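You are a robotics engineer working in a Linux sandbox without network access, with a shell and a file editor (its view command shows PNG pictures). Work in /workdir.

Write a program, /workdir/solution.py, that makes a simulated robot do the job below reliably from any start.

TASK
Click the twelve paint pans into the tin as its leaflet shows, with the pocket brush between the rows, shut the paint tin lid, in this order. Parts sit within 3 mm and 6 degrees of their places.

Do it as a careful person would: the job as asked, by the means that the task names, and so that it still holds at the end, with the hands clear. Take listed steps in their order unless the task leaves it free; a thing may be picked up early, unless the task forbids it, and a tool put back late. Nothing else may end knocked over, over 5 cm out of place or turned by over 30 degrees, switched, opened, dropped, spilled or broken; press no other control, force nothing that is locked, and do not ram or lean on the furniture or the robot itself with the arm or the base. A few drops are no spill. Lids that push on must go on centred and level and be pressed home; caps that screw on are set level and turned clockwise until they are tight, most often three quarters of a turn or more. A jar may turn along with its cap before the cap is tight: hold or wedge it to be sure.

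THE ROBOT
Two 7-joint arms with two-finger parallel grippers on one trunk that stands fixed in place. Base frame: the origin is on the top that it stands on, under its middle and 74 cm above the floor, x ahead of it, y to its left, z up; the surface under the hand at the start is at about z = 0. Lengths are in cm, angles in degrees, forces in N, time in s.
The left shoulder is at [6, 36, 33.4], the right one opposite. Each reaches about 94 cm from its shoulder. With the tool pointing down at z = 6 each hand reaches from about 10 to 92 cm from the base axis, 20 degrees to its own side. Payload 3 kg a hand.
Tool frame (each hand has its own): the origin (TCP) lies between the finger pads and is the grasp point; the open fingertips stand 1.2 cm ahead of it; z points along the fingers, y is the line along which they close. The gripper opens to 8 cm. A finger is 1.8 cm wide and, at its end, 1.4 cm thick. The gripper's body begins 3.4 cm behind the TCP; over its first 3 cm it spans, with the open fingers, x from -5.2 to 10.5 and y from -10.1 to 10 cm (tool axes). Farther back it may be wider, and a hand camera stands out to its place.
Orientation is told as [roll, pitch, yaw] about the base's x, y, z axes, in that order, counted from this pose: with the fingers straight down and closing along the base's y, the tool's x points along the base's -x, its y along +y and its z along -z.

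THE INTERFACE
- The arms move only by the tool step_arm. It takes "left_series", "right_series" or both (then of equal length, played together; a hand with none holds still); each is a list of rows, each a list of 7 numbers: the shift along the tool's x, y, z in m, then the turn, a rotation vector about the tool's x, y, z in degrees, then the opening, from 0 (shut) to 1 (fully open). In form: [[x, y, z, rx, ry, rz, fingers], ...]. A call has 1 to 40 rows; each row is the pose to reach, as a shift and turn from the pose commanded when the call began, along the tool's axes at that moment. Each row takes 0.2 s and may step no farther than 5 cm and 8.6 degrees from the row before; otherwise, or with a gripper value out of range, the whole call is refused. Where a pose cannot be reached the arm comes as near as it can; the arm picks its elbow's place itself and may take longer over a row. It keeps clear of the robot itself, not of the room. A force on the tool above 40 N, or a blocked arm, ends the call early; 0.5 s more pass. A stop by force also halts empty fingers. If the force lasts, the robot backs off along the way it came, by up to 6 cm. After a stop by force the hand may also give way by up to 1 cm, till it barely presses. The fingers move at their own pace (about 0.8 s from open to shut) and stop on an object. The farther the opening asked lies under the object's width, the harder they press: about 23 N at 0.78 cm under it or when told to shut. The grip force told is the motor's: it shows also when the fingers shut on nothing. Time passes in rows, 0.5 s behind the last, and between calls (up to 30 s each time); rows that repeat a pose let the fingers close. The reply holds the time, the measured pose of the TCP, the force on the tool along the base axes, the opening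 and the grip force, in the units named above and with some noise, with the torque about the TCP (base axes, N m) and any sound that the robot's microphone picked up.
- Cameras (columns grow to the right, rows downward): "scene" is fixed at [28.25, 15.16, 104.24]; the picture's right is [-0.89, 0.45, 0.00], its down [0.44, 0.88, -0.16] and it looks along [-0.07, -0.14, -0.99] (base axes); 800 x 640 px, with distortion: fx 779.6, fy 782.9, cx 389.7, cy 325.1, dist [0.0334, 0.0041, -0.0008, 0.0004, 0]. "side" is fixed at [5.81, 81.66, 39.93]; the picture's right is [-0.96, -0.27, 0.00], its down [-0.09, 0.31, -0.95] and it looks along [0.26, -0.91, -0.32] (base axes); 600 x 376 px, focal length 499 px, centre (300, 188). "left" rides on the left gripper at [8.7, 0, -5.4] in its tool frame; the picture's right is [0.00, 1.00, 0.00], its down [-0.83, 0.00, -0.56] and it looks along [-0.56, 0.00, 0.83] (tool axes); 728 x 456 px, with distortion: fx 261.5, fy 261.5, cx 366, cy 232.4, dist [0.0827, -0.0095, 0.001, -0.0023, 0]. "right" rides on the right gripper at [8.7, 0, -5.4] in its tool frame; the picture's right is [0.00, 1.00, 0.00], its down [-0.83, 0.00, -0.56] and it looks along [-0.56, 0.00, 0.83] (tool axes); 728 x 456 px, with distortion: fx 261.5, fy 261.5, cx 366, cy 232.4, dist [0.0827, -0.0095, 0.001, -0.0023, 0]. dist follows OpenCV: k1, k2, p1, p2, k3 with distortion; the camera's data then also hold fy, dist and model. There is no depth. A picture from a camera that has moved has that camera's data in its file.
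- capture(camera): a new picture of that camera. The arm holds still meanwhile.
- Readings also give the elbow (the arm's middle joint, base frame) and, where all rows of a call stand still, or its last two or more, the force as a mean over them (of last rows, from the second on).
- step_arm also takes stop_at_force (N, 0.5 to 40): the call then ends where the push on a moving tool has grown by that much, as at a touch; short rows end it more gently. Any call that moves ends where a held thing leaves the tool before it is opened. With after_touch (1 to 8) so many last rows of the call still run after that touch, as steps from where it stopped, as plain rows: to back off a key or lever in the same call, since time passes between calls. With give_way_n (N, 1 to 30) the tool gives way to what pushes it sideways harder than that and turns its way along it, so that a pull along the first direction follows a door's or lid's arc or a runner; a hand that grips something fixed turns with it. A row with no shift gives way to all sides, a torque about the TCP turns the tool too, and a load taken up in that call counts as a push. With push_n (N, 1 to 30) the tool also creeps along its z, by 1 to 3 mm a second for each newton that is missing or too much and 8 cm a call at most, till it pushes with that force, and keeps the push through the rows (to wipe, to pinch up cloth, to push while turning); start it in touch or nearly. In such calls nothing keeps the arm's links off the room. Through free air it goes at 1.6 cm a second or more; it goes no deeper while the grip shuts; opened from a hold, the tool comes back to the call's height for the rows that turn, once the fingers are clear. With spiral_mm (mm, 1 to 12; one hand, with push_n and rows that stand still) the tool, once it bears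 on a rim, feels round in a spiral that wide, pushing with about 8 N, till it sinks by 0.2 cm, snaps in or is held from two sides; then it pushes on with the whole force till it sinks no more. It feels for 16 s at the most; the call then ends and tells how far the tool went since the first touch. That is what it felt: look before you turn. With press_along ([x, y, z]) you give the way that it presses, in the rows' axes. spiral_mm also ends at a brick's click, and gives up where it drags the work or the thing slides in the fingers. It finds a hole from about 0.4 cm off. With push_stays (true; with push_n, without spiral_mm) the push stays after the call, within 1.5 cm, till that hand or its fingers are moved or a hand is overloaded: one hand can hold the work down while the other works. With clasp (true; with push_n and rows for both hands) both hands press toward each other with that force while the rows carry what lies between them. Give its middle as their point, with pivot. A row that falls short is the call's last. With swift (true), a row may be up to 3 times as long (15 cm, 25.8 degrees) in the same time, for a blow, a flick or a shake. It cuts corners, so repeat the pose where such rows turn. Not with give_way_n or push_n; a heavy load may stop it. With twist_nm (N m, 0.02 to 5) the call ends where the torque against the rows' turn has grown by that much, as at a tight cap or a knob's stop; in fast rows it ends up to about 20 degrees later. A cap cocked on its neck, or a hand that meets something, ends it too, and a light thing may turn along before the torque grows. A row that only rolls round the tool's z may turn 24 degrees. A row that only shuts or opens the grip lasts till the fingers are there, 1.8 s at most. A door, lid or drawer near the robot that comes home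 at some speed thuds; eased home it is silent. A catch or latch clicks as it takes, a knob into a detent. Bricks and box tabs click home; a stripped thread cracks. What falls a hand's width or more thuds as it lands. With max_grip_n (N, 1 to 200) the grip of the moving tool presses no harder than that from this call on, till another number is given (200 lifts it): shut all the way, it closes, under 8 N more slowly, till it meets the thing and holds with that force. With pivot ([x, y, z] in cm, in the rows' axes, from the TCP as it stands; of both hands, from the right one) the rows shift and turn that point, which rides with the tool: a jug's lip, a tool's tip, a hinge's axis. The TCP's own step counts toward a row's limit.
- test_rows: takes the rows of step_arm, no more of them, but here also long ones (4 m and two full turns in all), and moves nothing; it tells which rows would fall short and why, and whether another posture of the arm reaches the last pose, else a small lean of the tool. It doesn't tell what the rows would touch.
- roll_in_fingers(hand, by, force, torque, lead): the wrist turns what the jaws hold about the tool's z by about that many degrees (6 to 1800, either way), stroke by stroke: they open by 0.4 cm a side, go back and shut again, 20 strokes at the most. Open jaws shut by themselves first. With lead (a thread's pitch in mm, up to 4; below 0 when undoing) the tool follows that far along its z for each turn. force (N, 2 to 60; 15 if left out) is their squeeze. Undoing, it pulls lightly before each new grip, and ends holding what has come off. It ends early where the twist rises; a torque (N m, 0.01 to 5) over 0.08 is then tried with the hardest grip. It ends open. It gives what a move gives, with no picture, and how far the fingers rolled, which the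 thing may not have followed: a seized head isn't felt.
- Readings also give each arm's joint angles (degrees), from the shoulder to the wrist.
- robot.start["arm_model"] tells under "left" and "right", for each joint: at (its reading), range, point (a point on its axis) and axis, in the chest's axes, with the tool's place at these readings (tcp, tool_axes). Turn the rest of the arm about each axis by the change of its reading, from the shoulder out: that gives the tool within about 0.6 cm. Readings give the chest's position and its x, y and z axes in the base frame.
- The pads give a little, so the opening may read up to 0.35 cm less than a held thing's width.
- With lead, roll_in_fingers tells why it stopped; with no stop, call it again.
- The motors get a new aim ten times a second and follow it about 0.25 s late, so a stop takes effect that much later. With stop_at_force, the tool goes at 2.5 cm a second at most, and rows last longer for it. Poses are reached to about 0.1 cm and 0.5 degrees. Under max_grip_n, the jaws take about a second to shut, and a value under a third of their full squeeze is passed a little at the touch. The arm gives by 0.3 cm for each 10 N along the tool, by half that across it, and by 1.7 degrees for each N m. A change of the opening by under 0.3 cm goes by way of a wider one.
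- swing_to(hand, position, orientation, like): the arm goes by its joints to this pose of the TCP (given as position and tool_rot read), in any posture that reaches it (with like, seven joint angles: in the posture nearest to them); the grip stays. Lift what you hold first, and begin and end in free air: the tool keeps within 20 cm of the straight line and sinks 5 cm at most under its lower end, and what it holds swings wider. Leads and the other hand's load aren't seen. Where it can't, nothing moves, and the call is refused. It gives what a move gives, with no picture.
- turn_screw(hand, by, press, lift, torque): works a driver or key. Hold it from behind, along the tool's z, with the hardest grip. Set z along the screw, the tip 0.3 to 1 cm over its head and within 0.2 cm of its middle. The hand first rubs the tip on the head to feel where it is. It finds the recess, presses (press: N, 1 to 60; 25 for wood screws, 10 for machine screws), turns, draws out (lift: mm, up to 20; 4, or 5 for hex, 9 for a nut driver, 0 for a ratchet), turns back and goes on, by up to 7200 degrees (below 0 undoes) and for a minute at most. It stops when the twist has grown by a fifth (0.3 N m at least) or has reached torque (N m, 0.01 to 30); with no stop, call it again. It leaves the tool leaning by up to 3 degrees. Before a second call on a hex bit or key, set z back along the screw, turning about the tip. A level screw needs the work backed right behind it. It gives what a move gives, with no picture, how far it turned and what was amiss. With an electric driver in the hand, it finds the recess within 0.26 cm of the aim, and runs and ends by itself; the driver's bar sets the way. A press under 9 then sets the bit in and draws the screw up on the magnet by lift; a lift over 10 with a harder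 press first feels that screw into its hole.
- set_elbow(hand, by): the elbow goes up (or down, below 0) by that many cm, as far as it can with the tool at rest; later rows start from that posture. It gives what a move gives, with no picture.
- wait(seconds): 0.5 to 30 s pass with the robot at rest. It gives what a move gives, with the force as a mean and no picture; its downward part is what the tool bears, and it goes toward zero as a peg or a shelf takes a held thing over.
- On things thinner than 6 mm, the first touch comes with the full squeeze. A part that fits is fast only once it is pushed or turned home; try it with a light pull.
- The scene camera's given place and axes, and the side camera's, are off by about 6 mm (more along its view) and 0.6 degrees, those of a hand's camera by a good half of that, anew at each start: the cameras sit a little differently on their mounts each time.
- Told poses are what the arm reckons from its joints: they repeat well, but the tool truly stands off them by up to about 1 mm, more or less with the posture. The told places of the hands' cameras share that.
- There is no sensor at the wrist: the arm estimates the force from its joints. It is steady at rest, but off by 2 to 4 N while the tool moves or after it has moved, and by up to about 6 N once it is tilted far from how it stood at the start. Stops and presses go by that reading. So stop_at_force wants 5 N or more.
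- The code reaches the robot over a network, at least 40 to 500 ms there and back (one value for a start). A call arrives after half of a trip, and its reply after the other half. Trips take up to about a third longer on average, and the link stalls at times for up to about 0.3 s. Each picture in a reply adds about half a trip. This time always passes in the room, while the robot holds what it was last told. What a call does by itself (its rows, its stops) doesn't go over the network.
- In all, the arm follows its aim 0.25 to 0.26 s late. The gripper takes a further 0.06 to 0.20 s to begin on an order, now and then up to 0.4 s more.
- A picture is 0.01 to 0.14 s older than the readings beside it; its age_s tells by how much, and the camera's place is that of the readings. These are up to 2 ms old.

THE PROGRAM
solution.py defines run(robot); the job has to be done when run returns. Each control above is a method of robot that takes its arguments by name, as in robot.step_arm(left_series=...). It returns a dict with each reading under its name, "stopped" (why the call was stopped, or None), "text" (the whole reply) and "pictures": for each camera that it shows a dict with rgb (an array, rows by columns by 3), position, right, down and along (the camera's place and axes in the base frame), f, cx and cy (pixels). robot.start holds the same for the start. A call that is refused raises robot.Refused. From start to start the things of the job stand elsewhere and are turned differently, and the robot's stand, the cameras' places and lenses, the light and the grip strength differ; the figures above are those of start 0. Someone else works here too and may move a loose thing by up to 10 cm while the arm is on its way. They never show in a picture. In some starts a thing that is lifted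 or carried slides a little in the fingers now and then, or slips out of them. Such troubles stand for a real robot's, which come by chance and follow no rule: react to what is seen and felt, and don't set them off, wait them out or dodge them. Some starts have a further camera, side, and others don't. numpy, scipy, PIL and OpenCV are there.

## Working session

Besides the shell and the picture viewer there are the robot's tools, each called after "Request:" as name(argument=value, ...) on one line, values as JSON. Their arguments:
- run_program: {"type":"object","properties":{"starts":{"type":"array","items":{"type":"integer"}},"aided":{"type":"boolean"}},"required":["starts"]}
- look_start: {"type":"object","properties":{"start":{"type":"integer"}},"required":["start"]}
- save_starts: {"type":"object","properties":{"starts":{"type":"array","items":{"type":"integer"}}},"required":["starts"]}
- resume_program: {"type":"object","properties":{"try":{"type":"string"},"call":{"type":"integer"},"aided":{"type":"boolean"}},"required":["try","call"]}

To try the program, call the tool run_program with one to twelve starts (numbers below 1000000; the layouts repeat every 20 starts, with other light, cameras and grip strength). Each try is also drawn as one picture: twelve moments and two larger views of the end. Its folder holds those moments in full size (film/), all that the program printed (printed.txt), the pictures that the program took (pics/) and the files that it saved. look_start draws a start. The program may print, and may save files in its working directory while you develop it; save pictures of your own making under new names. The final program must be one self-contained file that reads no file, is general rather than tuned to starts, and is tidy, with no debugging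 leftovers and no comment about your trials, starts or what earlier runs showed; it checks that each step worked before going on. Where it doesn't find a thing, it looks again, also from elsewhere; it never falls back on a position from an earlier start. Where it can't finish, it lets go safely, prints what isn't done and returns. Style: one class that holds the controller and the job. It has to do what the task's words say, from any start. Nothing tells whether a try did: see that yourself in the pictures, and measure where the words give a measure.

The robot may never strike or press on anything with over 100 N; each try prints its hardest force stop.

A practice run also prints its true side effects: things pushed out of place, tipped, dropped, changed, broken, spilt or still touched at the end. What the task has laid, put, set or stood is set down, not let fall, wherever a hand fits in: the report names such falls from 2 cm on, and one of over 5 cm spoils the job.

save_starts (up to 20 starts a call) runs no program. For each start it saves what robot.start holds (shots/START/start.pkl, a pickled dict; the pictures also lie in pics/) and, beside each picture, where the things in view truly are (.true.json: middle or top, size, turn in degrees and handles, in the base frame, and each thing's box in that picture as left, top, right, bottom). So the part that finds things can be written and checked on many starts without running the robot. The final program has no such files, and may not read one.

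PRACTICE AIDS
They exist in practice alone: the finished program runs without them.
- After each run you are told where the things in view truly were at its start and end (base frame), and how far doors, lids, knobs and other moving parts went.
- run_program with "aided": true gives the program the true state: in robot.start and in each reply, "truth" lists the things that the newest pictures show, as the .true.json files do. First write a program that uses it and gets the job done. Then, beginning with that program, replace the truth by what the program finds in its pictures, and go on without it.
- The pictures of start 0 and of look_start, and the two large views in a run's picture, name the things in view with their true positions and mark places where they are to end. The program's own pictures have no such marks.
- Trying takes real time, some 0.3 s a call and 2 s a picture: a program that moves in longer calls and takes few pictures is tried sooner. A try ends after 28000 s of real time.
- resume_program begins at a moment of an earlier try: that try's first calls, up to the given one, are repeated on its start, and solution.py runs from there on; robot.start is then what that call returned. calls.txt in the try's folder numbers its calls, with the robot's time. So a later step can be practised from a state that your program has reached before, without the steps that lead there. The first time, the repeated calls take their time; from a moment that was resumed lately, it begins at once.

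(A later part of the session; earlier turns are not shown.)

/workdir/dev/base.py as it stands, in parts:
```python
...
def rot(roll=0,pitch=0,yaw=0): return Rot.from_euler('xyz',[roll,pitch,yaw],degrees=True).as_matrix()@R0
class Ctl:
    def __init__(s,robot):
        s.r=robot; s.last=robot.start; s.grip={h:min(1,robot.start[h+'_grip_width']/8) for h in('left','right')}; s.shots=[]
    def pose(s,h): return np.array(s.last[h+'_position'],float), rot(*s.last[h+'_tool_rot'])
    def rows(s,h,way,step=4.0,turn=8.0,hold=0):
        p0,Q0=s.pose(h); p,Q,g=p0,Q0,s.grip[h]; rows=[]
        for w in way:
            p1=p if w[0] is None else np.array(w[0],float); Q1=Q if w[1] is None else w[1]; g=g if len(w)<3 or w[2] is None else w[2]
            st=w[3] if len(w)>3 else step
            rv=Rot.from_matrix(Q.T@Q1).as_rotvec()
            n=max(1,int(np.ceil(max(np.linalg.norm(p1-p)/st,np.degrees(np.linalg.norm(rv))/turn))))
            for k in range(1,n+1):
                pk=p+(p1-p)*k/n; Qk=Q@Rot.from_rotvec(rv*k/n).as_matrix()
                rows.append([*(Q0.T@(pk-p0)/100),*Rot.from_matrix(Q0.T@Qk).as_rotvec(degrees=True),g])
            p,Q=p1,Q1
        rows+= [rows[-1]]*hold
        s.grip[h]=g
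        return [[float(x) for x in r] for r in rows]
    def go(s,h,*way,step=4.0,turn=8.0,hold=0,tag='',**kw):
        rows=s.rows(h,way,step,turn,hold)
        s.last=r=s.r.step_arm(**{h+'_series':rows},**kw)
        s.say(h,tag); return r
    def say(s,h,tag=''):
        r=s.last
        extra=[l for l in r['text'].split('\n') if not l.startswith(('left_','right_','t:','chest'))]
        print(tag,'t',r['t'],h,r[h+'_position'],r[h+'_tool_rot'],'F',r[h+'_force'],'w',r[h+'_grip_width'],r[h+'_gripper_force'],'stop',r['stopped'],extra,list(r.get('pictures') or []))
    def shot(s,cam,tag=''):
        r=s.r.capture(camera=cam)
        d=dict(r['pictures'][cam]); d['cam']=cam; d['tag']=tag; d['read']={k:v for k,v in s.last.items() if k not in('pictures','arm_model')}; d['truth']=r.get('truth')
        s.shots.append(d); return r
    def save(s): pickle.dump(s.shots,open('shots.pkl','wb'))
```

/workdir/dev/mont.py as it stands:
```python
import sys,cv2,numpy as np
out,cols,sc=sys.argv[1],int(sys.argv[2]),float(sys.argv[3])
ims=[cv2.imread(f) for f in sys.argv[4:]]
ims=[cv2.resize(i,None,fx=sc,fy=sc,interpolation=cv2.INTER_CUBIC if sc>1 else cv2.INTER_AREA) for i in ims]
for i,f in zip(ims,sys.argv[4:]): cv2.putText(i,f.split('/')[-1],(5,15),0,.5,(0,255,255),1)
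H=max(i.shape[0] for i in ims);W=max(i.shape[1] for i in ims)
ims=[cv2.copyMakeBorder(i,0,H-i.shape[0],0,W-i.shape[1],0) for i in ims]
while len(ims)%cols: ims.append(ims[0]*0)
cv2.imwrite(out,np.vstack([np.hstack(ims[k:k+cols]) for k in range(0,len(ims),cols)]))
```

Request:
run_program(starts=[0])

```text
start 0: the program ran to its end; ended at 9 s after 6 calls; force stops 0; side effects: none; picture: runs/003_start0/film.png
truly, at the start (base frame, cm): pocket brush middle [35.5, -18.5, 1.3], turned -90.0 degrees; yellow paint pan middle [28.0, -12.0, 1.4], turned -94.0 degrees; orange paint pan middle [18.9, 19.7, 1.4], turned 147.0 degrees; red paint pan middle [20.6, -25.4, 1.4], turned 36.0 degrees; pink paint pan middle [30.0, 26.3, 1.4], turned -38.0 degrees; purple paint pan middle [20.2, 13.1, 1.4], turned -98.0 degrees; blue paint pan middle [28.0, -18.0, 1.4], turned -88.0 degrees; teal paint pan middle [28.0, 21.0, 1.4], turned -89.0 degrees; green paint pan middle [20.0, -12.0, 1.4], turned -97.0 degrees; beige paint pan middle [28.0, 15.0, 1.4], turned -95.0 degrees; brown paint pan middle [28.0, -24.0, 1.4], turned -82.0 degrees; grey paint pan middle [20.0, -16.4, 1.4], turned 169.0 degrees; black paint pan middle [20.0, 27.0, 1.4], turned -86.0 degrees; paint tin lid middle [35.3, 1.5, 6.3], turned to 125.0 degrees (shut 0.0, open 125.0); paint tin leaflet middle [56.7, 0.1, 13.3], turned -91.0 degrees; paint tin drawing board middle [30.0, 1.5, 0.7], turned -90.0 degrees
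truly, at the end (base frame, cm): pocket brush middle [35.5, -18.5, 1.3], turned -90.0 degrees; yellow paint pan middle [28.0, -12.0, 1.4], turned -94.0 degrees; orange paint pan middle [18.9, 19.7, 1.4], turned 147.0 degrees; red paint pan middle [20.6, -25.4, 1.4], turned 36.0 degrees; pink paint pan middle [30.0, 26.3, 1.4], turned -38.0 degrees; purple paint pan middle [20.2, 13.1, 1.4], turned -98.0 degrees; blue paint pan middle [28.0, -18.0, 1.4], turned -88.0 degrees; teal paint pan middle [28.0, 21.0, 1.4], turned -89.0 degrees; green paint pan middle [20.0, -12.0, 1.4], turned -97.0 degrees; beige paint pan middle [28.0, 15.0, 1.4], turned -95.0 degrees; brown paint pan middle [28.0, -24.0, 1.4], turned -82.0 degrees; grey paint pan middle [20.0, -16.4, 1.4], turned 169.0 degrees; black paint pan middle [20.0, 27.0, 1.4], turned -86.0 degrees; paint tin lid middle [35.3, 1.5, 6.3], turned to 125.0 degrees (shut 0.0, open 125.0); paint tin leaflet middle [56.7, 0.1, 13.3], turned -91.0 degrees
truly, parts that move: paint tin lid turns from 0 (shut) to 125 (open) degrees: 125 at the start, 125 to 125 on the way, 125 at the end
 t 1.5 right [40.0, -29.99, 29.96] [0.2, -0.2, 0.0] F [0.6, 0.0, 0.4] w 8.0 0.0 stop None ["right joints allow a turn about the tool's z of: [160.0, -270.0]"] []
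 t 5.4 right [39.98, -30.0, 35.0] [0.8, -79.7, 89.2] F [1.2, 2.9, -3.8] w 8.0 0.1 stop None ["right joints allow a turn about the tool's z of: [250.0, -130.0]"] []
 t 7.8 left [54.4, 22.61, 36.33] [-0.1, 0.2, 0.0] F [0.9, -1.7, 0.7] w 8.0 0.0 stop stopped in row 6 (left hand): the arm was blocked; the commanded pose is now the measured one ["left joints allow a turn about the tool's z of: [220.0, -100.0]", 'the left wrist leant on something, up to 24 N', 'stops so far: 1', 'stopped in row 6 (left hand): the arm was blocked; the commanded pose is now the measured one'] []
t: 7.8
left_position: [54.4, 22.61, 36.33]
left_tool_rot: [-0.1, 0.2, 0.0]
left_force: [0.9, -1.7, 0.7]
left_wrist_torque: [0.29, 0.24, 0.11]
left_grip_width: 8.0
left_gripper_force: 0.0
left_joint angles: [9.7, -9.0, 5.4, 124.1, 1.1, 65.1, 14.7]
left_elbow: [9.01, 34.71, 65.89]
right_position: [39.97, -30.0, 34.99]
right_tool_rot: [0.9, -79.7, 88.9]
right_force: [1.3, 1.1, -5.2]
right_wrist_torque: [0.44, -0.02, 0.04]
right_grip_width: 8.0
right_gripper_force: 0.0
right_joint angles: [53.4, -70.8, -75.4, 159.2, 16.5, 56.0, -98.5]
right_elbow: [-4.99, -64.2, 45.68]
left joints allow a turn about the tool's z of: [220.0, -100.0]
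the left wrist leant on something, up to 24 N
chest position: [-0.01, 0.01, 33.4]
chest axes: [[1.0, 0.0, -0.0002], [0.0, 1.0, 0.0], [0.0002, 0.0, 1.0]]
stops so far: 1
stopped in row 6 (left hand): the arm was blocked; the commanded pose is now the measured one
```

```bash
cd /workdir/runs/003_start0/pics; ls; python3 /workdir/dev/mont.py /tmp/a.png 3 0.85 $(ls *.png | grep -v ^000)
```

```text
000_left.json
000_left.png
000_right.json
000_right.png
000_scene.json
000_scene.png
000_side.json
000_side.png
004_right.json
004_right.png
006_right.json
006_right.png
007_scene.json
007_scene.png
```

View /tmp/a.png

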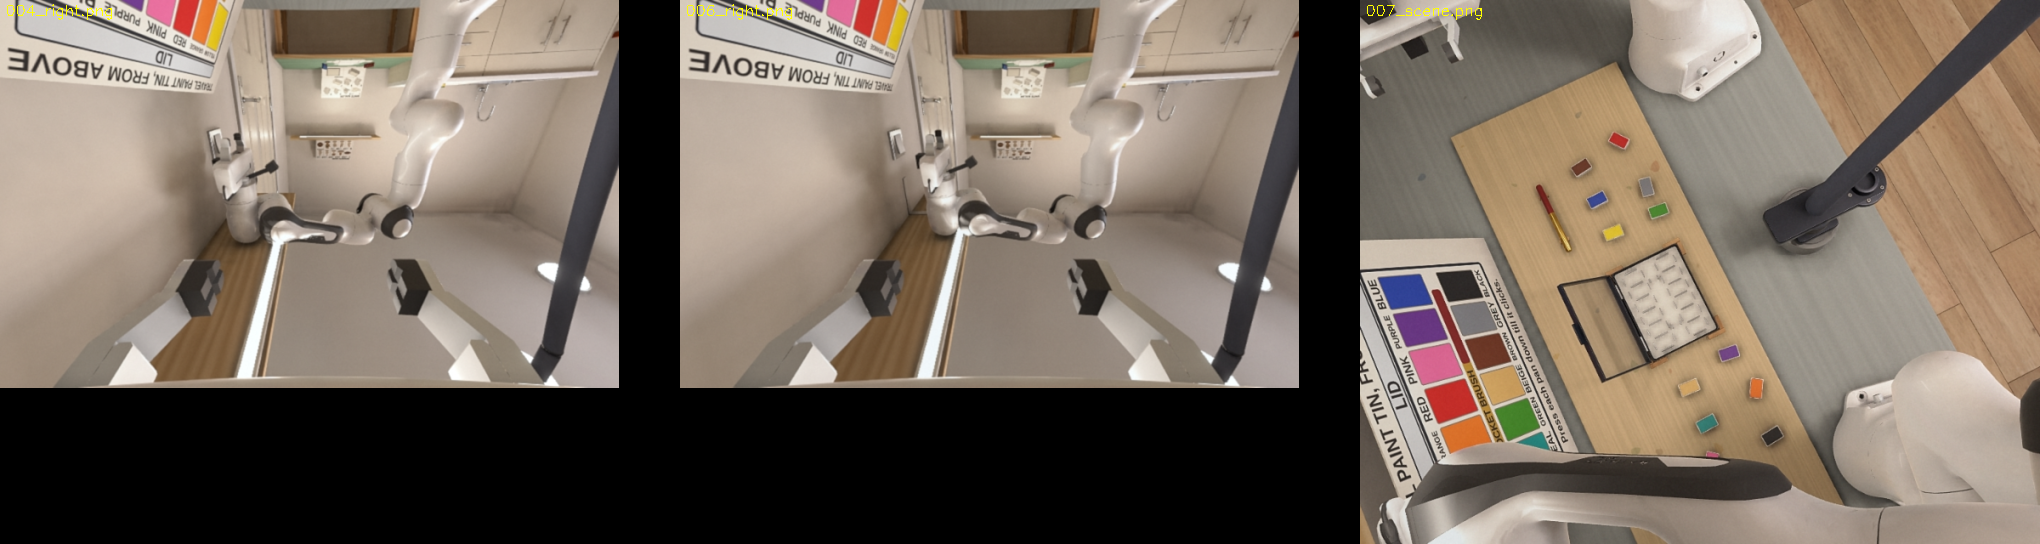

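```bash
cd /workdir; cat > dev/vis.py <<'E'
import numpy as np,cv2,pickle
def project(p,P):
    Q=(np.asarray(P,float)-p['position'])@np.array([p['right'],p['down'],p['along']]).T
    x,y=Q[...,0]/Q[...,2],Q[...,1]/Q[...,2]
    k1,k2,p1,p2,k3=p.get('dist',np.zeros(5)); r=x*x+y*y; s=1+r*(k1+r*(k2+r*k3))
    return np.stack([p['f']*(x*s+2*p1*x*y+p2*(r+2*x*x))+p['cx'],p.get('fy',p['f'])*(y*s+p1*(r+2*y*y)+2*p2*x*y)+p['cy']],-1)
def rect(p,c,z,hx,hy,s):
    u,v=np.meshgrid(np.arange(int(2*hy*s)),np.arange(int(2*hx*s)))
    P=np.stack([c[0]+hx-v/s,c[1]+hy-u/s,z+0*u],-1)
    uv=project(p,P).astype(np.float32)
    return cv2.remap(p['rgb'][:,:,::-1].copy(),uv[...,0],uv[...,1],cv2.INTER_CUBIC)
E
python3 - <<'E'
import sys; sys.path.insert(0,'dev')
from vis import *
S=pickle.load(open('runs/002_start0/shots.pkl','rb'))
seen={}
for s in S:
    t=s['truth']
    for k in (t if isinstance(t,list) else t.get('things',t)):
        if isinstance(k,dict) and 'pan' not in k['name']: seen[k['name']]=k
for k in seen.values(): print(k)
print(type(S[0]['truth']), {k:v for k,v in S[0].items() if k not in('rgb','read','truth')})
def crop(i,x0,y0,x1,y1,sc): return cv2.resize(S[i]['rgb'][y0:y1,x0:x1,::-1],None,fx=sc,fy=sc,interpolation=cv2.INTER_CUBIC)
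cv2.imwrite('/tmp/a.png',np.vstack([crop(3,240,180,728,400,4),crop(3,0,150,488,370,4)]))
E
```

```text
{'name': 'pocket brush', 'centre': [35.5, -18.5, 1.3], 'size': [12.0, 1.0, 1.0], 'yaw': -90.0, 'tilt': 0, 'foot_top_z': [0.8, 1.8]}
{'name': 'paint tin lid', 'centre': [35.3, 1.5, 6.3], 'handles': [[38.7, 1.5, 11.2]], 'moves': 'turns', 'axis': [0.0, 1.0, 0.0], 'pivot': [31.3, 1.5, 1.9], 'now': 125.0, 'shut_open': [0.0, 125.0]}
{'name': 'paint tin', 'centre': [25.5, 1.5, 1.4], 'size': [15.2, 11.4, 1.1], 'yaw': -90.0, 'tilt': 0, 'foot_top_z': [0.8, 1.9]}
{'name': 'paint tin drawing board', 'centre': [30.0, 1.5, 0.7], 'size': [80.0, 30.0, 1.3], 'yaw': -90.0, 'tilt': 0, 'foot_top_z': [0.0, 1.3]}
<class 'list'> {'position': array([16.87,  1.47, 25.36]), 'right': array([-1.2e-03,  1.0e+00,  1.0e-04]), 'down': array([0.8278, 0.0009, 0.561 ]), 'along': array([ 5.610e-01,  8.000e-04, -8.278e-01]), 'f': 261.5, 'cx': 366.0, 'cy': 232.4, 'fy': 261.5, 'dist': array([ 0.0827, -0.0095,  0.001 , -0.0023,  0.    ]), 'model': 'radial', 'age_s': 0.099, 'cam': 'right', 'tag': ''}
```

View /tmp/a.png

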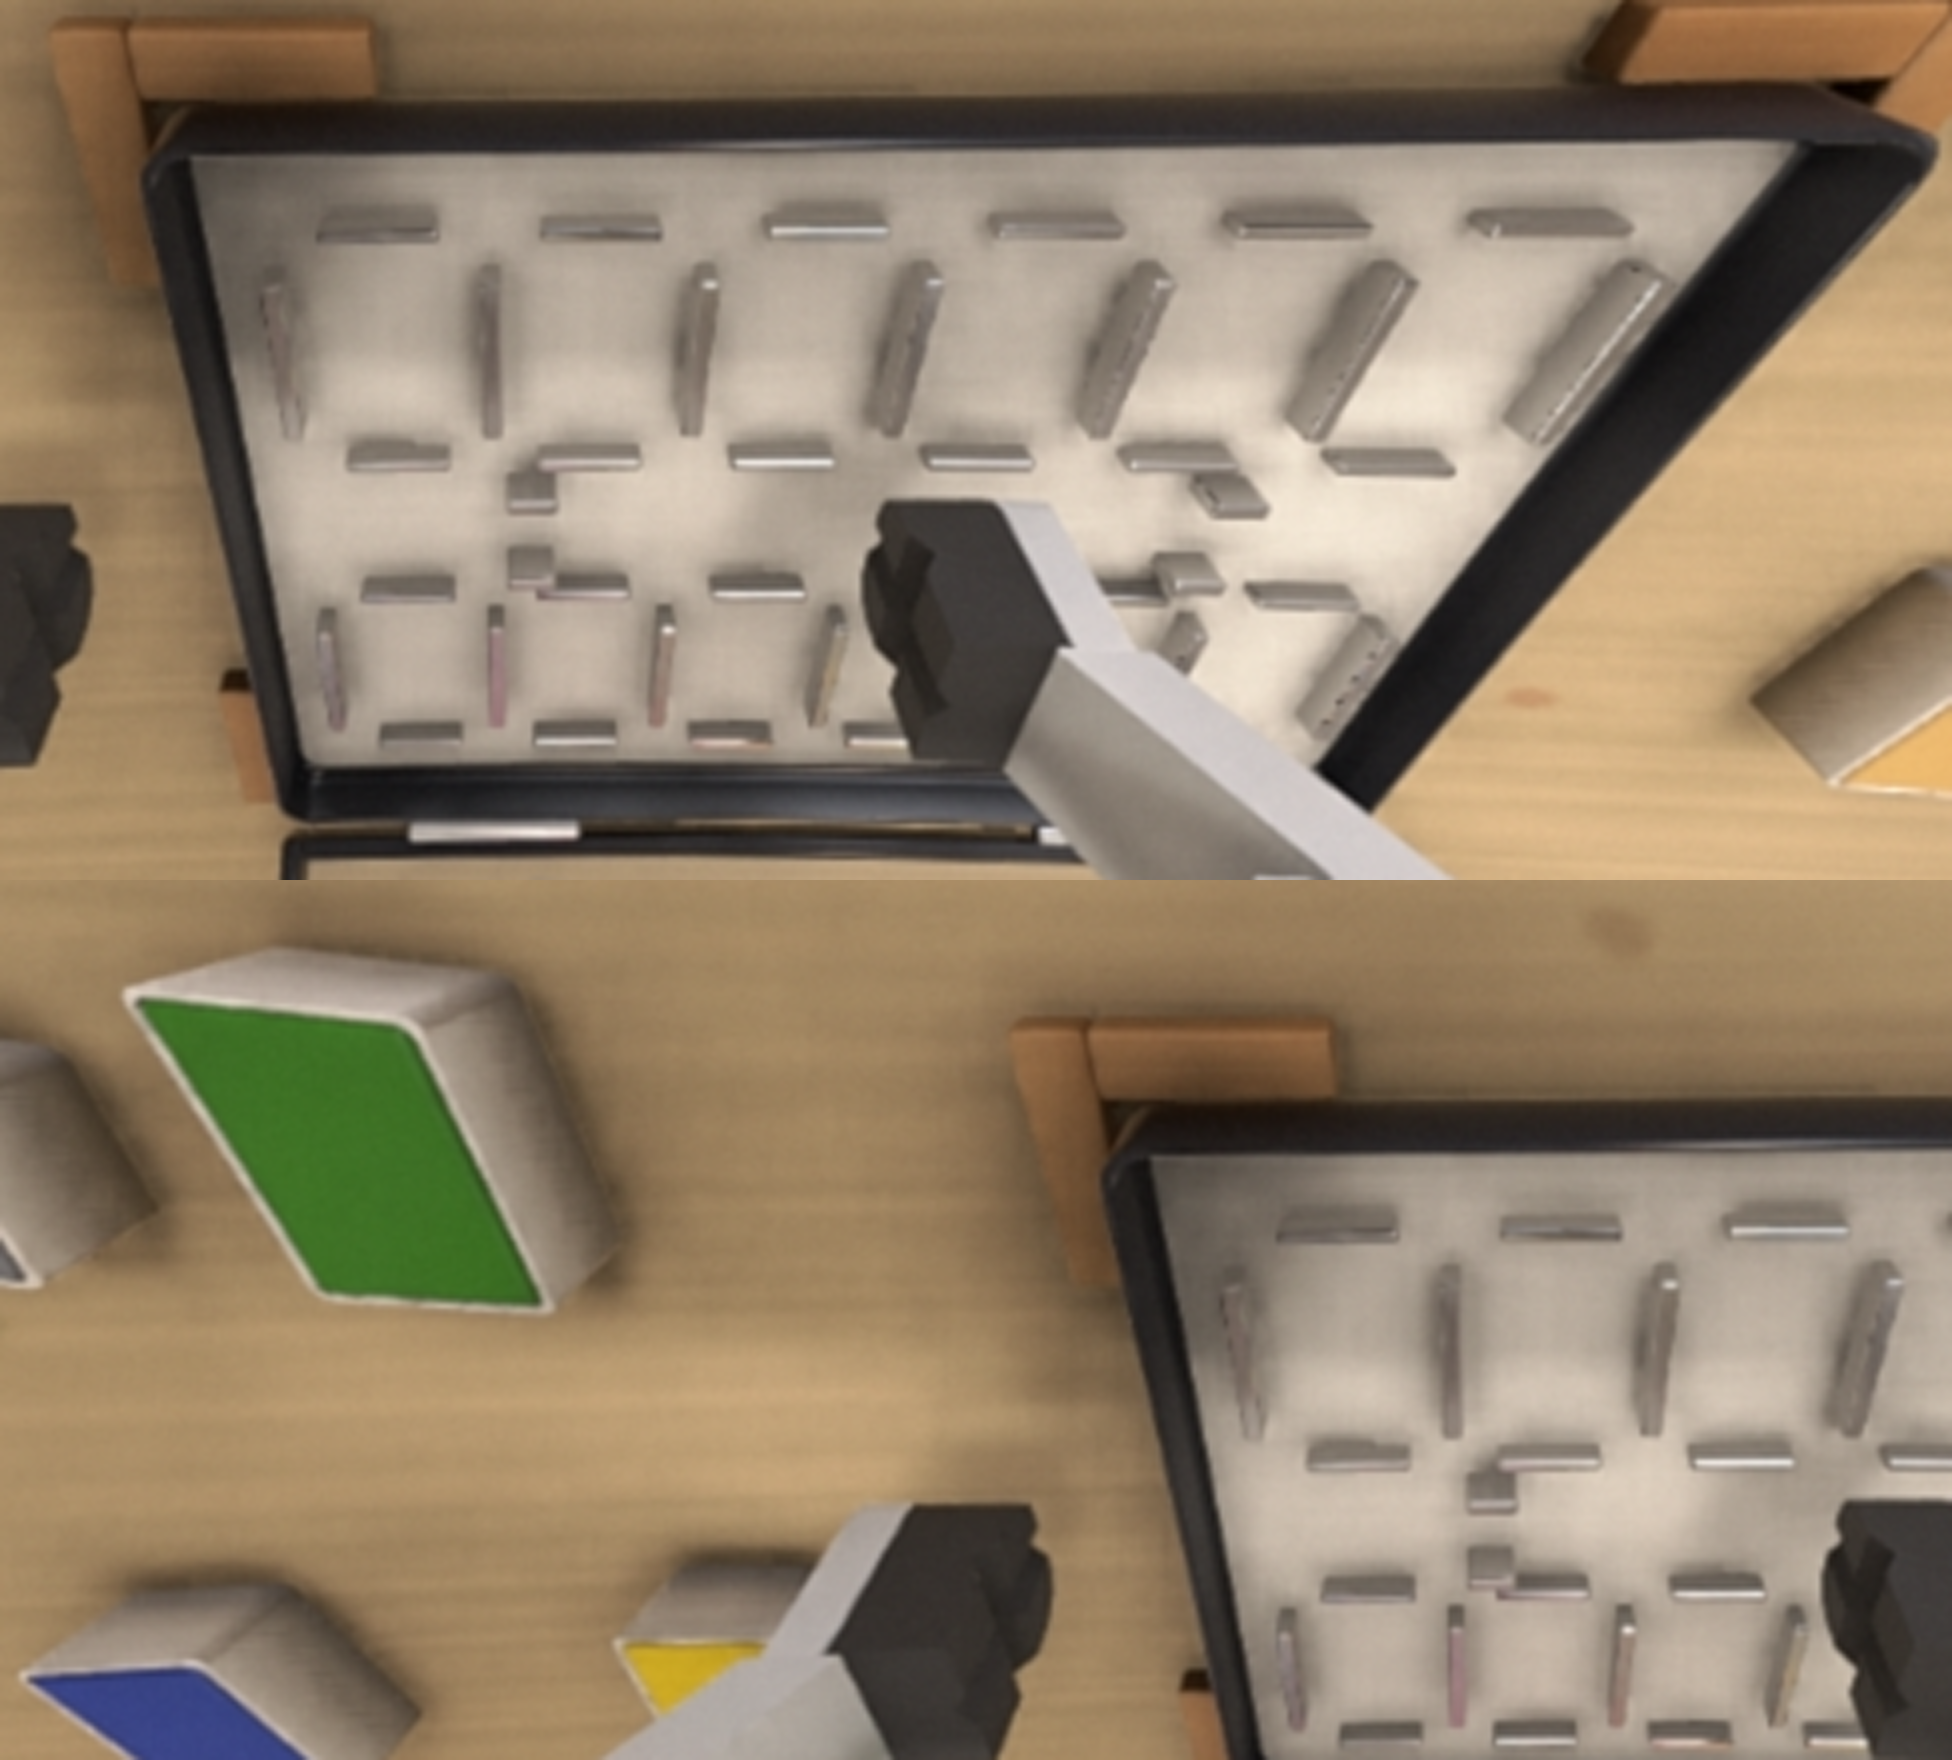

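```bash
cd /workdir; python3 - <<'E'
s=open('dev/base.py').read()
s=s.replace("""if not l.startswith(('left_','right_','t:','chest'))]""","""if not l.startswith(('left_','right_','t:','chest','left joints','right joints','stops so'))]""").replace(",list(r.get('pictures') or []))",")").replace("'stop',r['stopped'],","")
s+='''    def truth(s,name,cam=None):
        r=s.shot(cam) if cam else s.last
        for t in r['truth']:
            if t['name'].startswith(name): return t
    def tell(s,name,cam):
        t=s.truth(name,cam); print('   ',name,t and {k:t[k] for k in ('centre','yaw','tilt','foot_top_z','now') if k in t})
'''
open('dev/base.py','w').write(s)
E
cat > dev/e3.py <<'E'
def run(robot):
    c=Ctl(robot)
    h='right'
    c.go(h,([30,-14,20],rot()))
    def pick(name,x,y,yaw,z):
        c.go(h,([x,y,8],rot(0,0,yaw),0.42),([x,y,z],None,None,1.5),hold=2,tag='at')
        c.shot(h)
        c.go(h,(None,None,0),hold=3,tag='grip')
        c.go(h,([x,y,8],None),hold=1,tag='lift')
        c.tell(name,h)
    pick('yellow',28,-12,-4,2.6)
    X,Y=28.3,1.5+5.55
    c.go(h,([X,Y,8],rot()),([X,Y,3.8],None),hold=2,tag='hover'); c.tell('yellow',h)
    for z in np.arange(3.4,2.0,-0.15):
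        c.go(h,([X,Y,z],rot()),hold=3,tag='dn %.2f'%z)
    c.tell('yellow',h)
    c.go(h,(None,None,0.4),hold=3,tag='open')
    c.go(h,([X,Y,8],None),hold=1); c.tell('yellow',h)
    pick('blue',28,-18,2,2.7)
    X,Y=28.3,1.5+3.33
    c.go(h,([X,Y,8],rot()),([X,Y,3.8],None),hold=2,tag='hover'); c.tell('blue',h)
    for z in np.arange(3.6,3.0,-0.1):
        c.go(h,([X,Y,z],rot()),hold=3,tag='dn %.2f'%z)
    c.go(h,([X,Y,3.4],rot()),hold=3)
    c.tell('blue',h)
    c.go(h,(None,None,0.35),hold=3,tag='open')
    c.go(h,([X,Y,5],None,0),hold=4); c.tell('blue',h)
    for z in np.arange(3.8,2.6,-0.15):
        c.go(h,([X,Y,z],rot()),hold=3,tag='dn %.2f'%z)
    c.go(h,([X,Y,6],None,1),hold=4); c.tell('blue',h)
    c.save()
E
cat dev/base.py dev/e3.py > solution.py
```

```text
(no output)
```

Request:
run_program(starts=[0], aided=true)

```text
start 0: the program ran to its end; ended at 82 s after 51 calls; force stops 4, the hardest at 53 N; side effects: none; picture: runs/004_start0/film.png
truly, at the start (base frame, cm): pocket brush middle [35.5, -18.5, 1.3], turned -90.0 degrees; yellow paint pan middle [28.0, -12.0, 1.4], turned -94.0 degrees; orange paint pan middle [18.9, 19.7, 1.4], turned 147.0 degrees; red paint pan middle [20.6, -25.4, 1.4], turned 36.0 degrees; pink paint pan middle [30.0, 26.3, 1.4], turned -38.0 degrees; purple paint pan middle [20.2, 13.1, 1.4], turned -98.0 degrees; blue paint pan middle [28.0, -18.0, 1.4], turned -88.0 degrees; teal paint pan middle [28.0, 21.0, 1.4], turned -89.0 degrees; green paint pan middle [20.0, -12.0, 1.4], turned -97.0 degrees; beige paint pan middle [28.0, 15.0, 1.4], turned -95.0 degrees; brown paint pan middle [28.0, -24.0, 1.4], turned -82.0 degrees; grey paint pan middle [20.0, -16.4, 1.4], turned 169.0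 degrees; black paint pan middle [20.0, 27.0, 1.4], turned -86.0 degrees; paint tin lid middle [35.3, 1.5, 6.3], turned to 125.0 degrees (shut 0.0, open 125.0); paint tin leaflet middle [56.7, 0.1, 13.3], turned -91.0 degrees; paint tin drawing board middle [30.0, 1.5, 0.7], turned -90.0 degrees
truly, at the end (base frame, cm): pocket brush middle [35.5, -18.5, 1.3], turned -90.0 degrees; yellow paint pan middle [28.4, 7.1, 1.8], turned -90.0 degrees; orange paint pan middle [18.9, 19.7, 1.4], turned 147.0 degrees; red paint pan middle [20.6, -25.4, 1.4], turned 36.0 degrees; pink paint pan middle [30.0, 26.3, 1.4], turned -38.0 degrees; purple paint pan middle [20.2, 13.1, 1.4], turned -98.0 degrees; blue paint pan middle [28.4, 4.9, 1.8], turned -90.0 degrees; teal paint pan middle [28.0, 21.0, 1.4], turned -89.0 degrees; green paint pan middle [20.0, -12.0, 1.4], turned -97.0 degrees; beige paint pan middle [28.0, 15.0, 1.4], turned -95.0 degrees; brown paint pan middle [28.0, -24.0, 1.4], turned -82.0 degrees; grey paint pan middle [20.0, -16.4, 1.4], turned 169.0 degrees; black paint pan middle [20.0, 27.0, 1.4], turned -86.0 degrees; paint tin lid middle [35.4, 1.6, 6.3], turned to 125.0 degrees (shut 0.0, open 125.0); paint tin middle [25.6, 1.6, 1.4], turned -90.0 degrees; paint tin drawing board middle [30.0, 1.5, 0.7], turned -90.0 degrees
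truly, parts that move: paint tin lid turns from 0 (shut) to 125 (open) degrees: 125 at the start, 125 to 125 on the way, 125 at the end
ver t 47.1 right [28.28, 4.78, 3.84] [0.2, 0.0, 0.1] F [0.2, -0.2, -0.8] w 1.79 23.4 []
    blue {'centre': [28.3, 4.8, 2.4], 'yaw': -90.0, 'tilt': 0, 'foot_top_z': [1.9, 3.0]}
dn 3.60 t 49.3 right [28.33, 4.87, 3.58] [-0.3, 0.2, 0.1] F [1.6, -0.5, -1.2] w 1.79 23.0 ['heard: snap']
dn 3.50 t 51.0 right [28.27, 4.78, 3.54] [0.1, 0.0, -0.4] F [1.0, 0.9, -2.7] w 1.79 23.2 []
dn 3.40 t 52.6 right [28.31, 4.87, 3.52] [0.3, 0.0, 0.1] F [0.3, -2.0, 5.4] w 1.79 22.7 []
dn 3.30 t 54.3 right [28.31, 4.88, 3.52] [0.0, -0.1, 0.1] F [-1.5, -3.5, 11.4] w 1.79 23.2 []
dn 3.20 t 56.0 right [28.31, 4.87, 3.5] [0.4, -0.2, 0.1] F [-2.3, -4.4, 17.6] w 1.79 23.3 []
dn 3.10 t 57.6 right [28.31, 4.87, 3.49] [0.4, -0.1, 0.1] F [-5.7, -2.7, 26.5] w 1.79 23.3 []
dn 3.00 t 58.9 right [28.3, 4.87, 3.52] [0.5, 0.1, 0.0] F [-0.6, 1.1, 3.4] w 1.79 22.7 ['stopped in row 2 (right hand): the force on the tool passed its limit at 46 N (the readings are from after the stop); the commanded pose is now the measured one']
 t 60.5 right [28.3, 4.89, 3.53] [0.0, -0.1, 0.0] F [-1.7, -2.3, 7.9] w 1.79 22.5 []
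    blue {'centre': [28.3, 4.9, 2.1], 'yaw': -90.0, 'tilt': 0, 'foot_top_z': [1.6, 2.7]}
open t 64.0 right [28.29, 4.91, 3.55] [-0.2, -0.1, 0.0] F [0.9, 0.9, -2.7] w 2.82 0.3 []
 t 65.9 right [28.31, 4.76, 4.75] [-0.2, -0.1, 0.0] F [1.6, -1.5, -1.8] w 0.0 17.9 []
    blue {'centre': [28.4, 5.0, 1.8], 'yaw': -90.0, 'tilt': 0, 'foot_top_z': [1.2, 2.3]}
dn 3.80 t 68.1 right [28.31, 4.74, 3.8] [0.1, 0.4, 0.0] F [1.4, -0.8, -2.6] w 0.0 18.5 []
dn 3.65 t 69.8 right [28.3, 4.84, 3.67] [-0.2, -0.1, 0.0] F [2.8, -0.2, 0.0] w 0.0 18.3 []
dn 3.50 t 71.5 right [28.29, 4.85, 3.53] [0.3, -0.3, 0.0] F [1.6, 0.5, -1.5] w 0.0 18.1 []
dn 3.35 t 73.2 right [28.3, 4.88, 3.5] [-0.2, -0.1, 0.1] F [1.0, -0.8, 3.5] w 0.0 17.7 []
dn 3.20 t 74.8 right [28.37, 4.86, 3.47] [0.2, 0.3, 0.0] F [0.2, 0.7, 10.6] w 0.0 18.2 []
dn 3.05 t 76.5 right [28.37, 4.88, 3.44] [0.1, -0.2, 0.0] F [-0.8, -1.5, 20.5] w 0.0 17.9 []
dn 2.90 t 78.0 right [28.35, 4.93, 3.53] [0.1, 0.0, 0.1] F [-0.1, 1.2, 3.9] w 0.03 0.3 ['stopped in row 4 (right hand): the force on the tool passed its limit at 41 N (the readings are from after the stop); the commanded pose is now the measured one']
dn 2.75 t 79.7 right [28.35, 4.92, 3.49] [0.7, 0.0, 0.1] F [-4.6, -0.4, 25.7] w 0.0 0.1 []
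 t 81.5 right [28.31, 4.76, 5.12] [-0.1, -0.1, -0.1] F [0.1, 0.1, -1.9] w 7.97 0.1 []
    blue {'centre': [28.4, 4.9, 1.8], 'yaw': -90.0, 'tilt': 0, 'foot_top_z': [1.2, 2.3]}
```

```bash
cd /workdir/runs/004_start0; head -27 printed.txt | cut -c1-200; cd pics; python3 /workdir/dev/mont.py /tmp/a.png 3 0.9 $(ls *.png | grep -v ^000)
```

```text
 t 1.9 right [30.02, -14.01, 19.98] [-0.1, -0.2, -0.1] F [-0.2, 0.2, -2.4] w 8.0 0.0 []
at t 4.8 right [27.97, -11.97, 2.57] [0.0, 0.1, -3.8] F [-0.2, 1.5, -1.5] w 3.36 0.0 []
grip t 7.2 right [27.98, -11.97, 2.57] [0.0, 0.1, -3.8] F [-0.7, 0.8, -2.9] w 1.79 23.1 []
lift t 8.7 right [27.95, -12.03, 8.07] [-0.1, 0.1, -3.9] F [1.0, 1.0, -1.5] w 1.79 23.0 []
    yellow {'centre': [28.0, -12.0, 6.9], 'yaw': -94.0, 'tilt': 0, 'foot_top_z': [6.3, 7.4]}
hover t 11.9 right [28.3, 7.1, 3.82] [0.1, 0.1, 0.1] F [1.9, 2.2, -1.1] w 1.79 23.4 []
    yellow {'centre': [28.3, 7.1, 2.6], 'yaw': -90.0, 'tilt': 0, 'foot_top_z': [2.0, 3.2]}
dn 3.40 t 14.1 right [28.29, 7.11, 3.4] [0.1, 0.1, 0.1] F [2.2, 0.1, -1.5] w 1.79 23.2 []
dn 3.25 t 15.8 right [28.35, 6.98, 3.3] [0.1, 0.1, 0.1] F [-0.8, -1.0, -1.9] w 1.79 23.2 []
dn 3.10 t 17.4 right [28.23, 7.01, 3.15] [0.0, -0.3, -0.4] F [-0.3, 0.9, 1.3] w 1.79 22.6 []
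dn 2.95 t 19.1 right [28.27, 7.03, 3.11] [0.1, -0.3, 0.2] F [-1.4, -0.8, 5.2] w 1.79 22.9 []
dn 2.80 t 20.8 right [28.31, 7.09, 3.05] [0.2, 0.4, 0.4] F [-1.2, -4.8, 12.7] w 1.79 23.0 []
dn 2.65 t 22.5 right [28.32, 7.12, 2.99] [0.2, -0.1, -0.1] F [-2.9, -5.6, 20.5] w 1.79 23.0 ['heard: snap']
dn 2.50 t 24.1 right [28.35, 7.13, 2.96] [0.3, -0.2, 0.0] F [-4.3, -6.3, 35.3] w 1.79 23.1 []
dn 2.35 t 25.3 right [28.36, 7.16, 3.08] [0.5, 0.0, 0.0] F [-0.4, 1.2, 5.5] w 1.79 22.9 ['heard: pop', 'stopped in row 2 (right hand): the force on the tool passed its limit at 53 N (the readings are 
dn 2.20 t 26.9 right [28.35, 7.15, 2.96] [0.9, -0.3, 0.0] F [0.1, -3.4, 24.6] w 1.82 22.8 ['heard: snap']
dn 2.05 t 28.2 right [28.4, 7.14, 3.09] [0.6, -0.3, 0.0] F [0.2, -1.8, 4.5] w 1.79 22.7 ['heard: pop', 'stopped in row 2 (right hand): the force on the tool passed its limit at 47 N (the readings are 
    yellow {'centre': [28.4, 7.1, 1.9], 'yaw': -90.0, 'tilt': 0, 'foot_top_z': [1.3, 2.4]}
open t 31.6 right [28.42, 7.12, 3.13] [0.6, -0.2, 0.0] F [1.1, -2.1, 3.3] w 3.17 0.0 []
 t 33.1 right [28.23, 7.05, 7.78] [0.5, -0.2, 0.0] F [0.8, 0.9, -1.9] w 3.2 0.0 []
    yellow {'centre': [28.4, 7.1, 1.9], 'yaw': -90.0, 'tilt': 0, 'foot_top_z': [1.3, 2.4]}
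at t 38.2 right [28.04, -17.96, 2.77] [0.0, 0.0, 2.1] F [0.1, -1.1, -2.9] w 3.39 0.0 []
grip t 40.9 right [28.04, -17.96, 2.77] [0.0, 0.0, 2.1] F [-0.8, -0.4, -2.9] w 1.79 23.1 []
lift t 43.7 right [28.0, -17.97, 7.93] [0.0, 0.0, 2.1] F [0.4, -1.2, -1.2] w 1.79 23.5 []
    blue {'centre': [28.0, -18.0, 6.5], 'yaw': -88.0, 'tilt': 0, 'foot_top_z': [6.0, 7.1]}
hover t 47.1 right [28.28, 4.78, 3.84] [0.2, 0.0, 0.1] F [0.2, -0.2, -0.8] w 1.79 23.4 []
    blue {'centre': [28.3, 4.8, 2.4], 'yaw': -90.0, 'tilt': 0, 'foot_top_z': [1.9, 3.0]}
```

View /tmp/a.png

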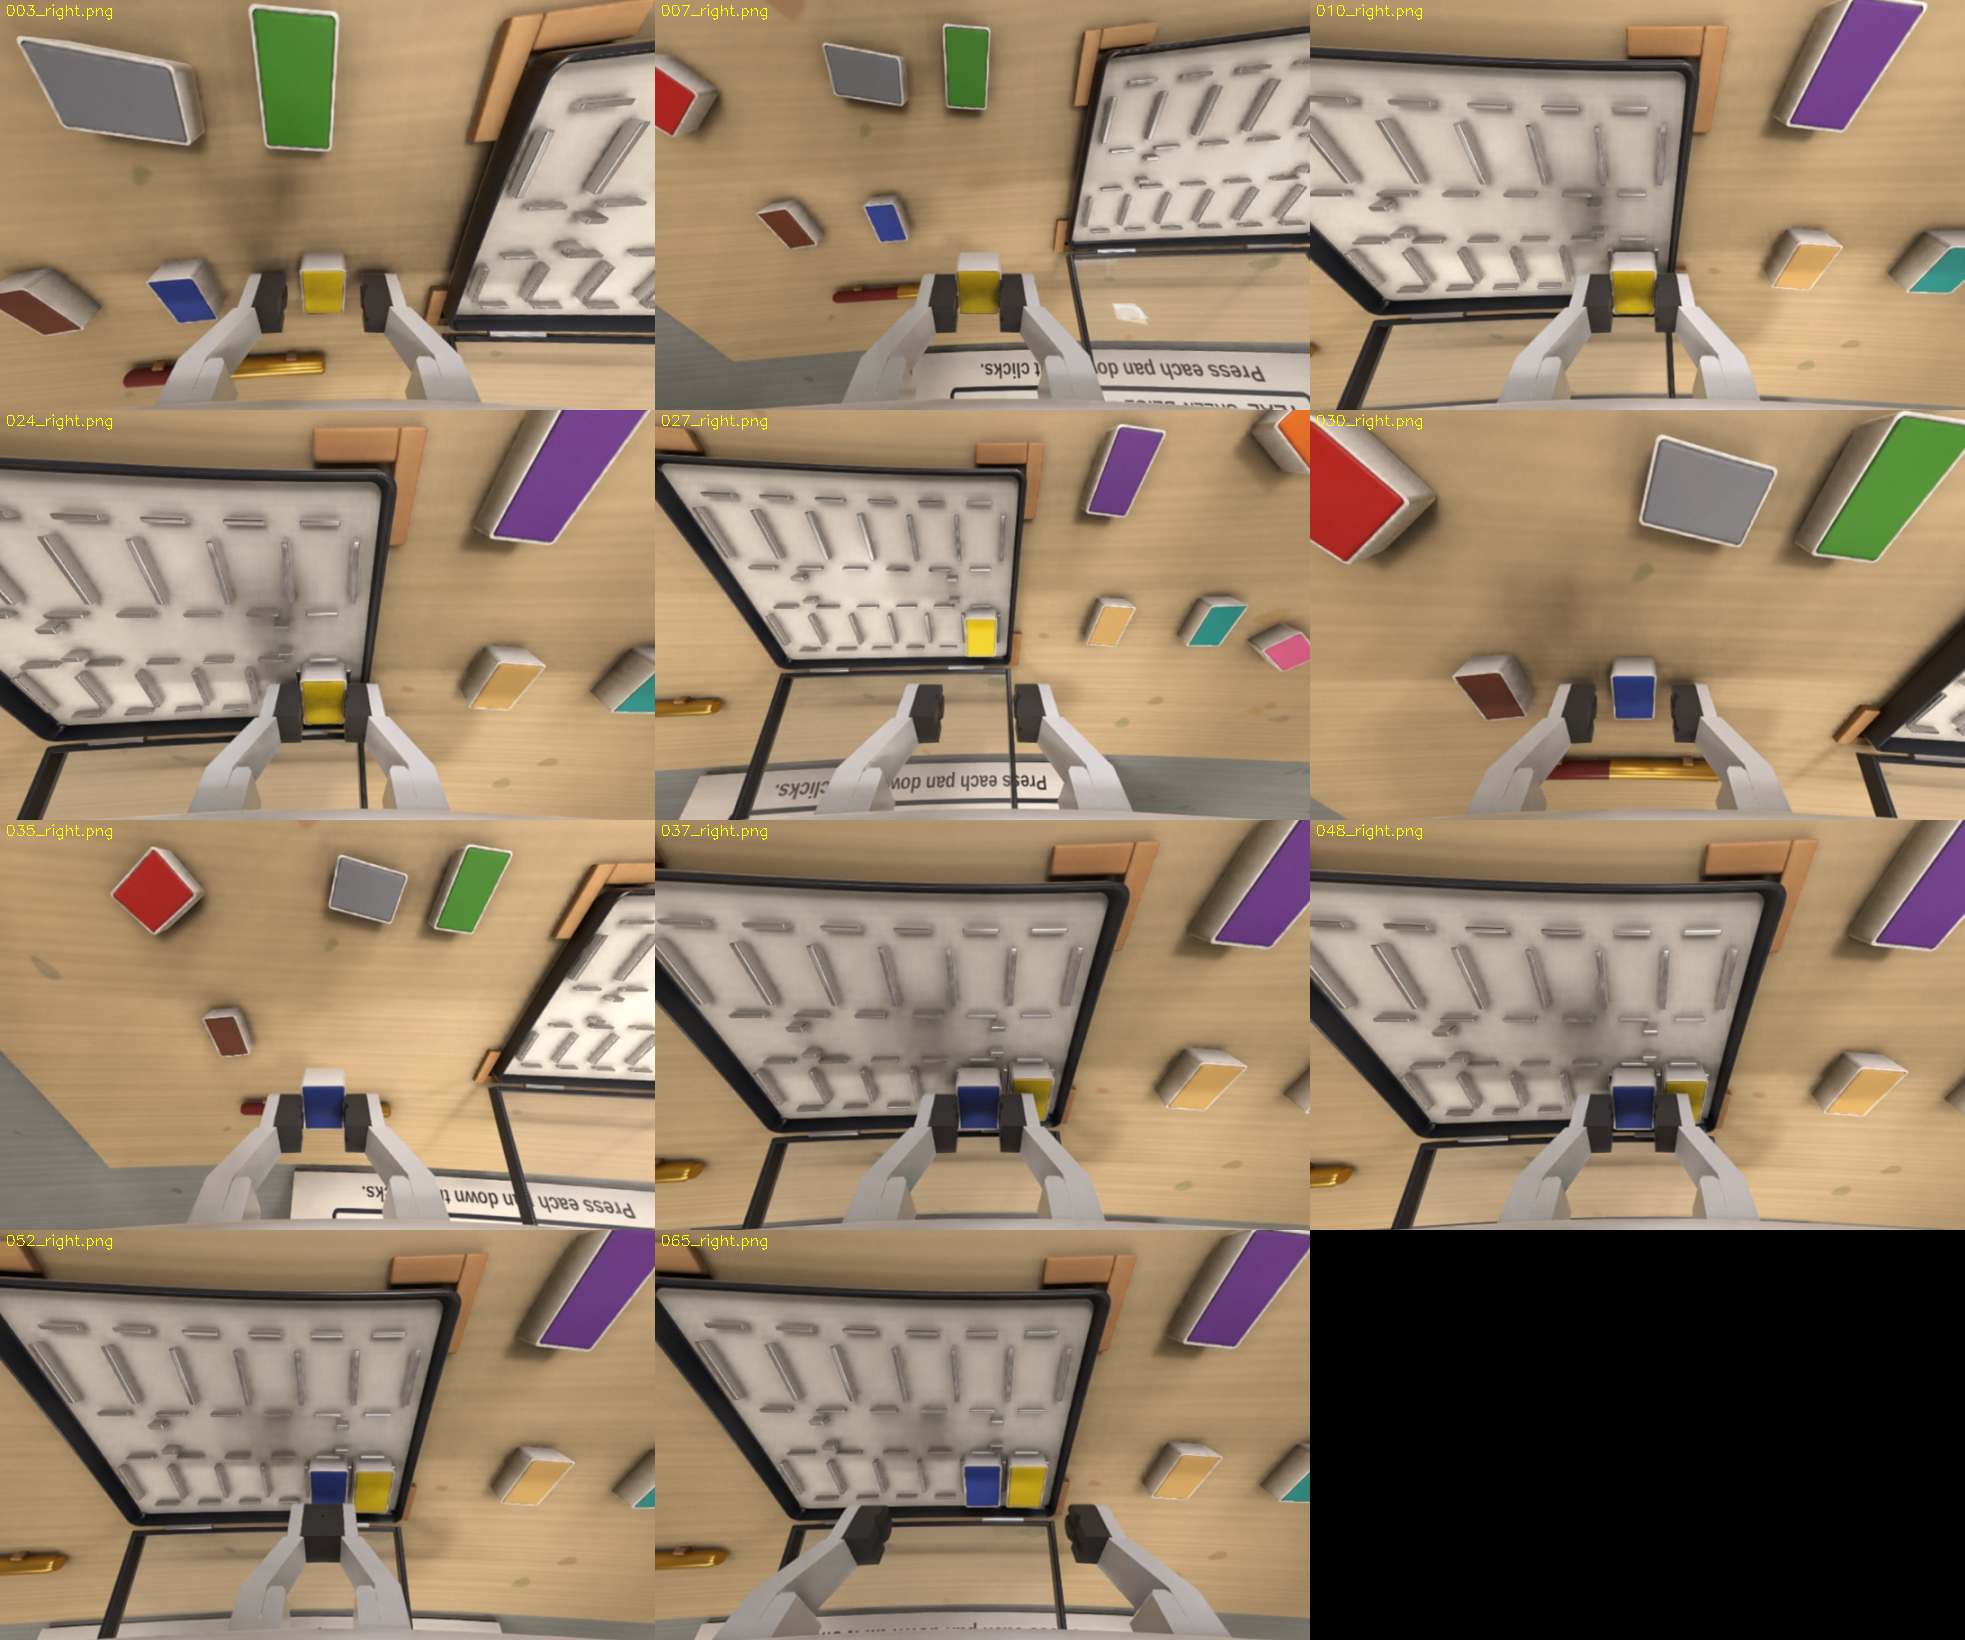

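```bash
cd /workdir; python3 - <<'E'
s=open('dev/base.py').read()
s=s.replace("s.shots=[]\n","s.shots=[]\n        s.cmd={h:s.pose(h) for h in('left','right')}\n")
s=s.replace("p0,Q0=s.pose(h); p,Q,g","p0,Q0=s.cmd[h]; p,Q,g")
s=s.replace("        s.grip[h]=g\n","        s.grip[h]=g; s.cmd[h]=(p,Q)\n")
s=s.replace("        s.say(h,tag); return r","        if r['stopped'] or 'push_n' in kw or 'out of reach' in r['text']: s.cmd[h]=s.pose(h)\n        if tag is not None: s.say(h,tag)\n        return r")
s=s.replace("tag='',**kw","tag=None,**kw")
s=s.replace("print(tag,'t',r['t'],h,","print(tag,")
open('dev/base.py','w').write(s)
E
cat > dev/e4.py <<'E'
def run(robot):
    c=Ctl(robot)
    h='right'
    c.go(h,([30,-14,20],rot()))
    def pick(name,x,y,yaw,z):
        c.go(h,([x,y,8],rot(0,0,yaw),0.42),([x,y,z],None,None,1.5),hold=2,tag='at')
        c.go(h,(None,None,0),hold=3)
        c.go(h,([x,y,8],None),hold=1)
    def drop(name,X,Y):
        c.go(h,([X,Y,8],rot()),([X,Y,3.6],None,None,1.5),hold=2,tag='hover')
        c.go(h,(None,None,0.33),hold=3,tag='open')
        c.go(h,([X,Y,5],None,0.33),(None,None,0),hold=4); c.tell(name,h)
    def press(name,X,Y,R=rot(),z0=3.8,n=12):
        c.go(h,([X,Y,5],R),([X,Y,z0],R),hold=2)
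        for z in z0-0.08*np.arange(1,n):
            c.go(h,([X,Y,z],R),hold=3,tag='dn %.2f'%z)
        c.go(h,([X,Y,6],R),hold=1,tag='up'); c.tell(name,h)
    pick('yellow',28,-12,-4,2.75); drop('yellow',28.3,1.5+3.33); press('yellow',28.3,1.5+3.33)
    pick('blue',28,-18,2,2.75); drop('blue',28.3,1.5+1.11); press('blue',28.3,1.5+1.11,n=16)
    press('blue',28.3,1.5+1.11-1.4,rot(10,0,0),4.0,n=14)
    press('blue',28.3,1.5+1.11+1.4,rot(-10,0,0),4.0,n=14)
    c.save()
E
cat dev/base.py dev/e4.py > solution.py
```

```text
(no output)
```

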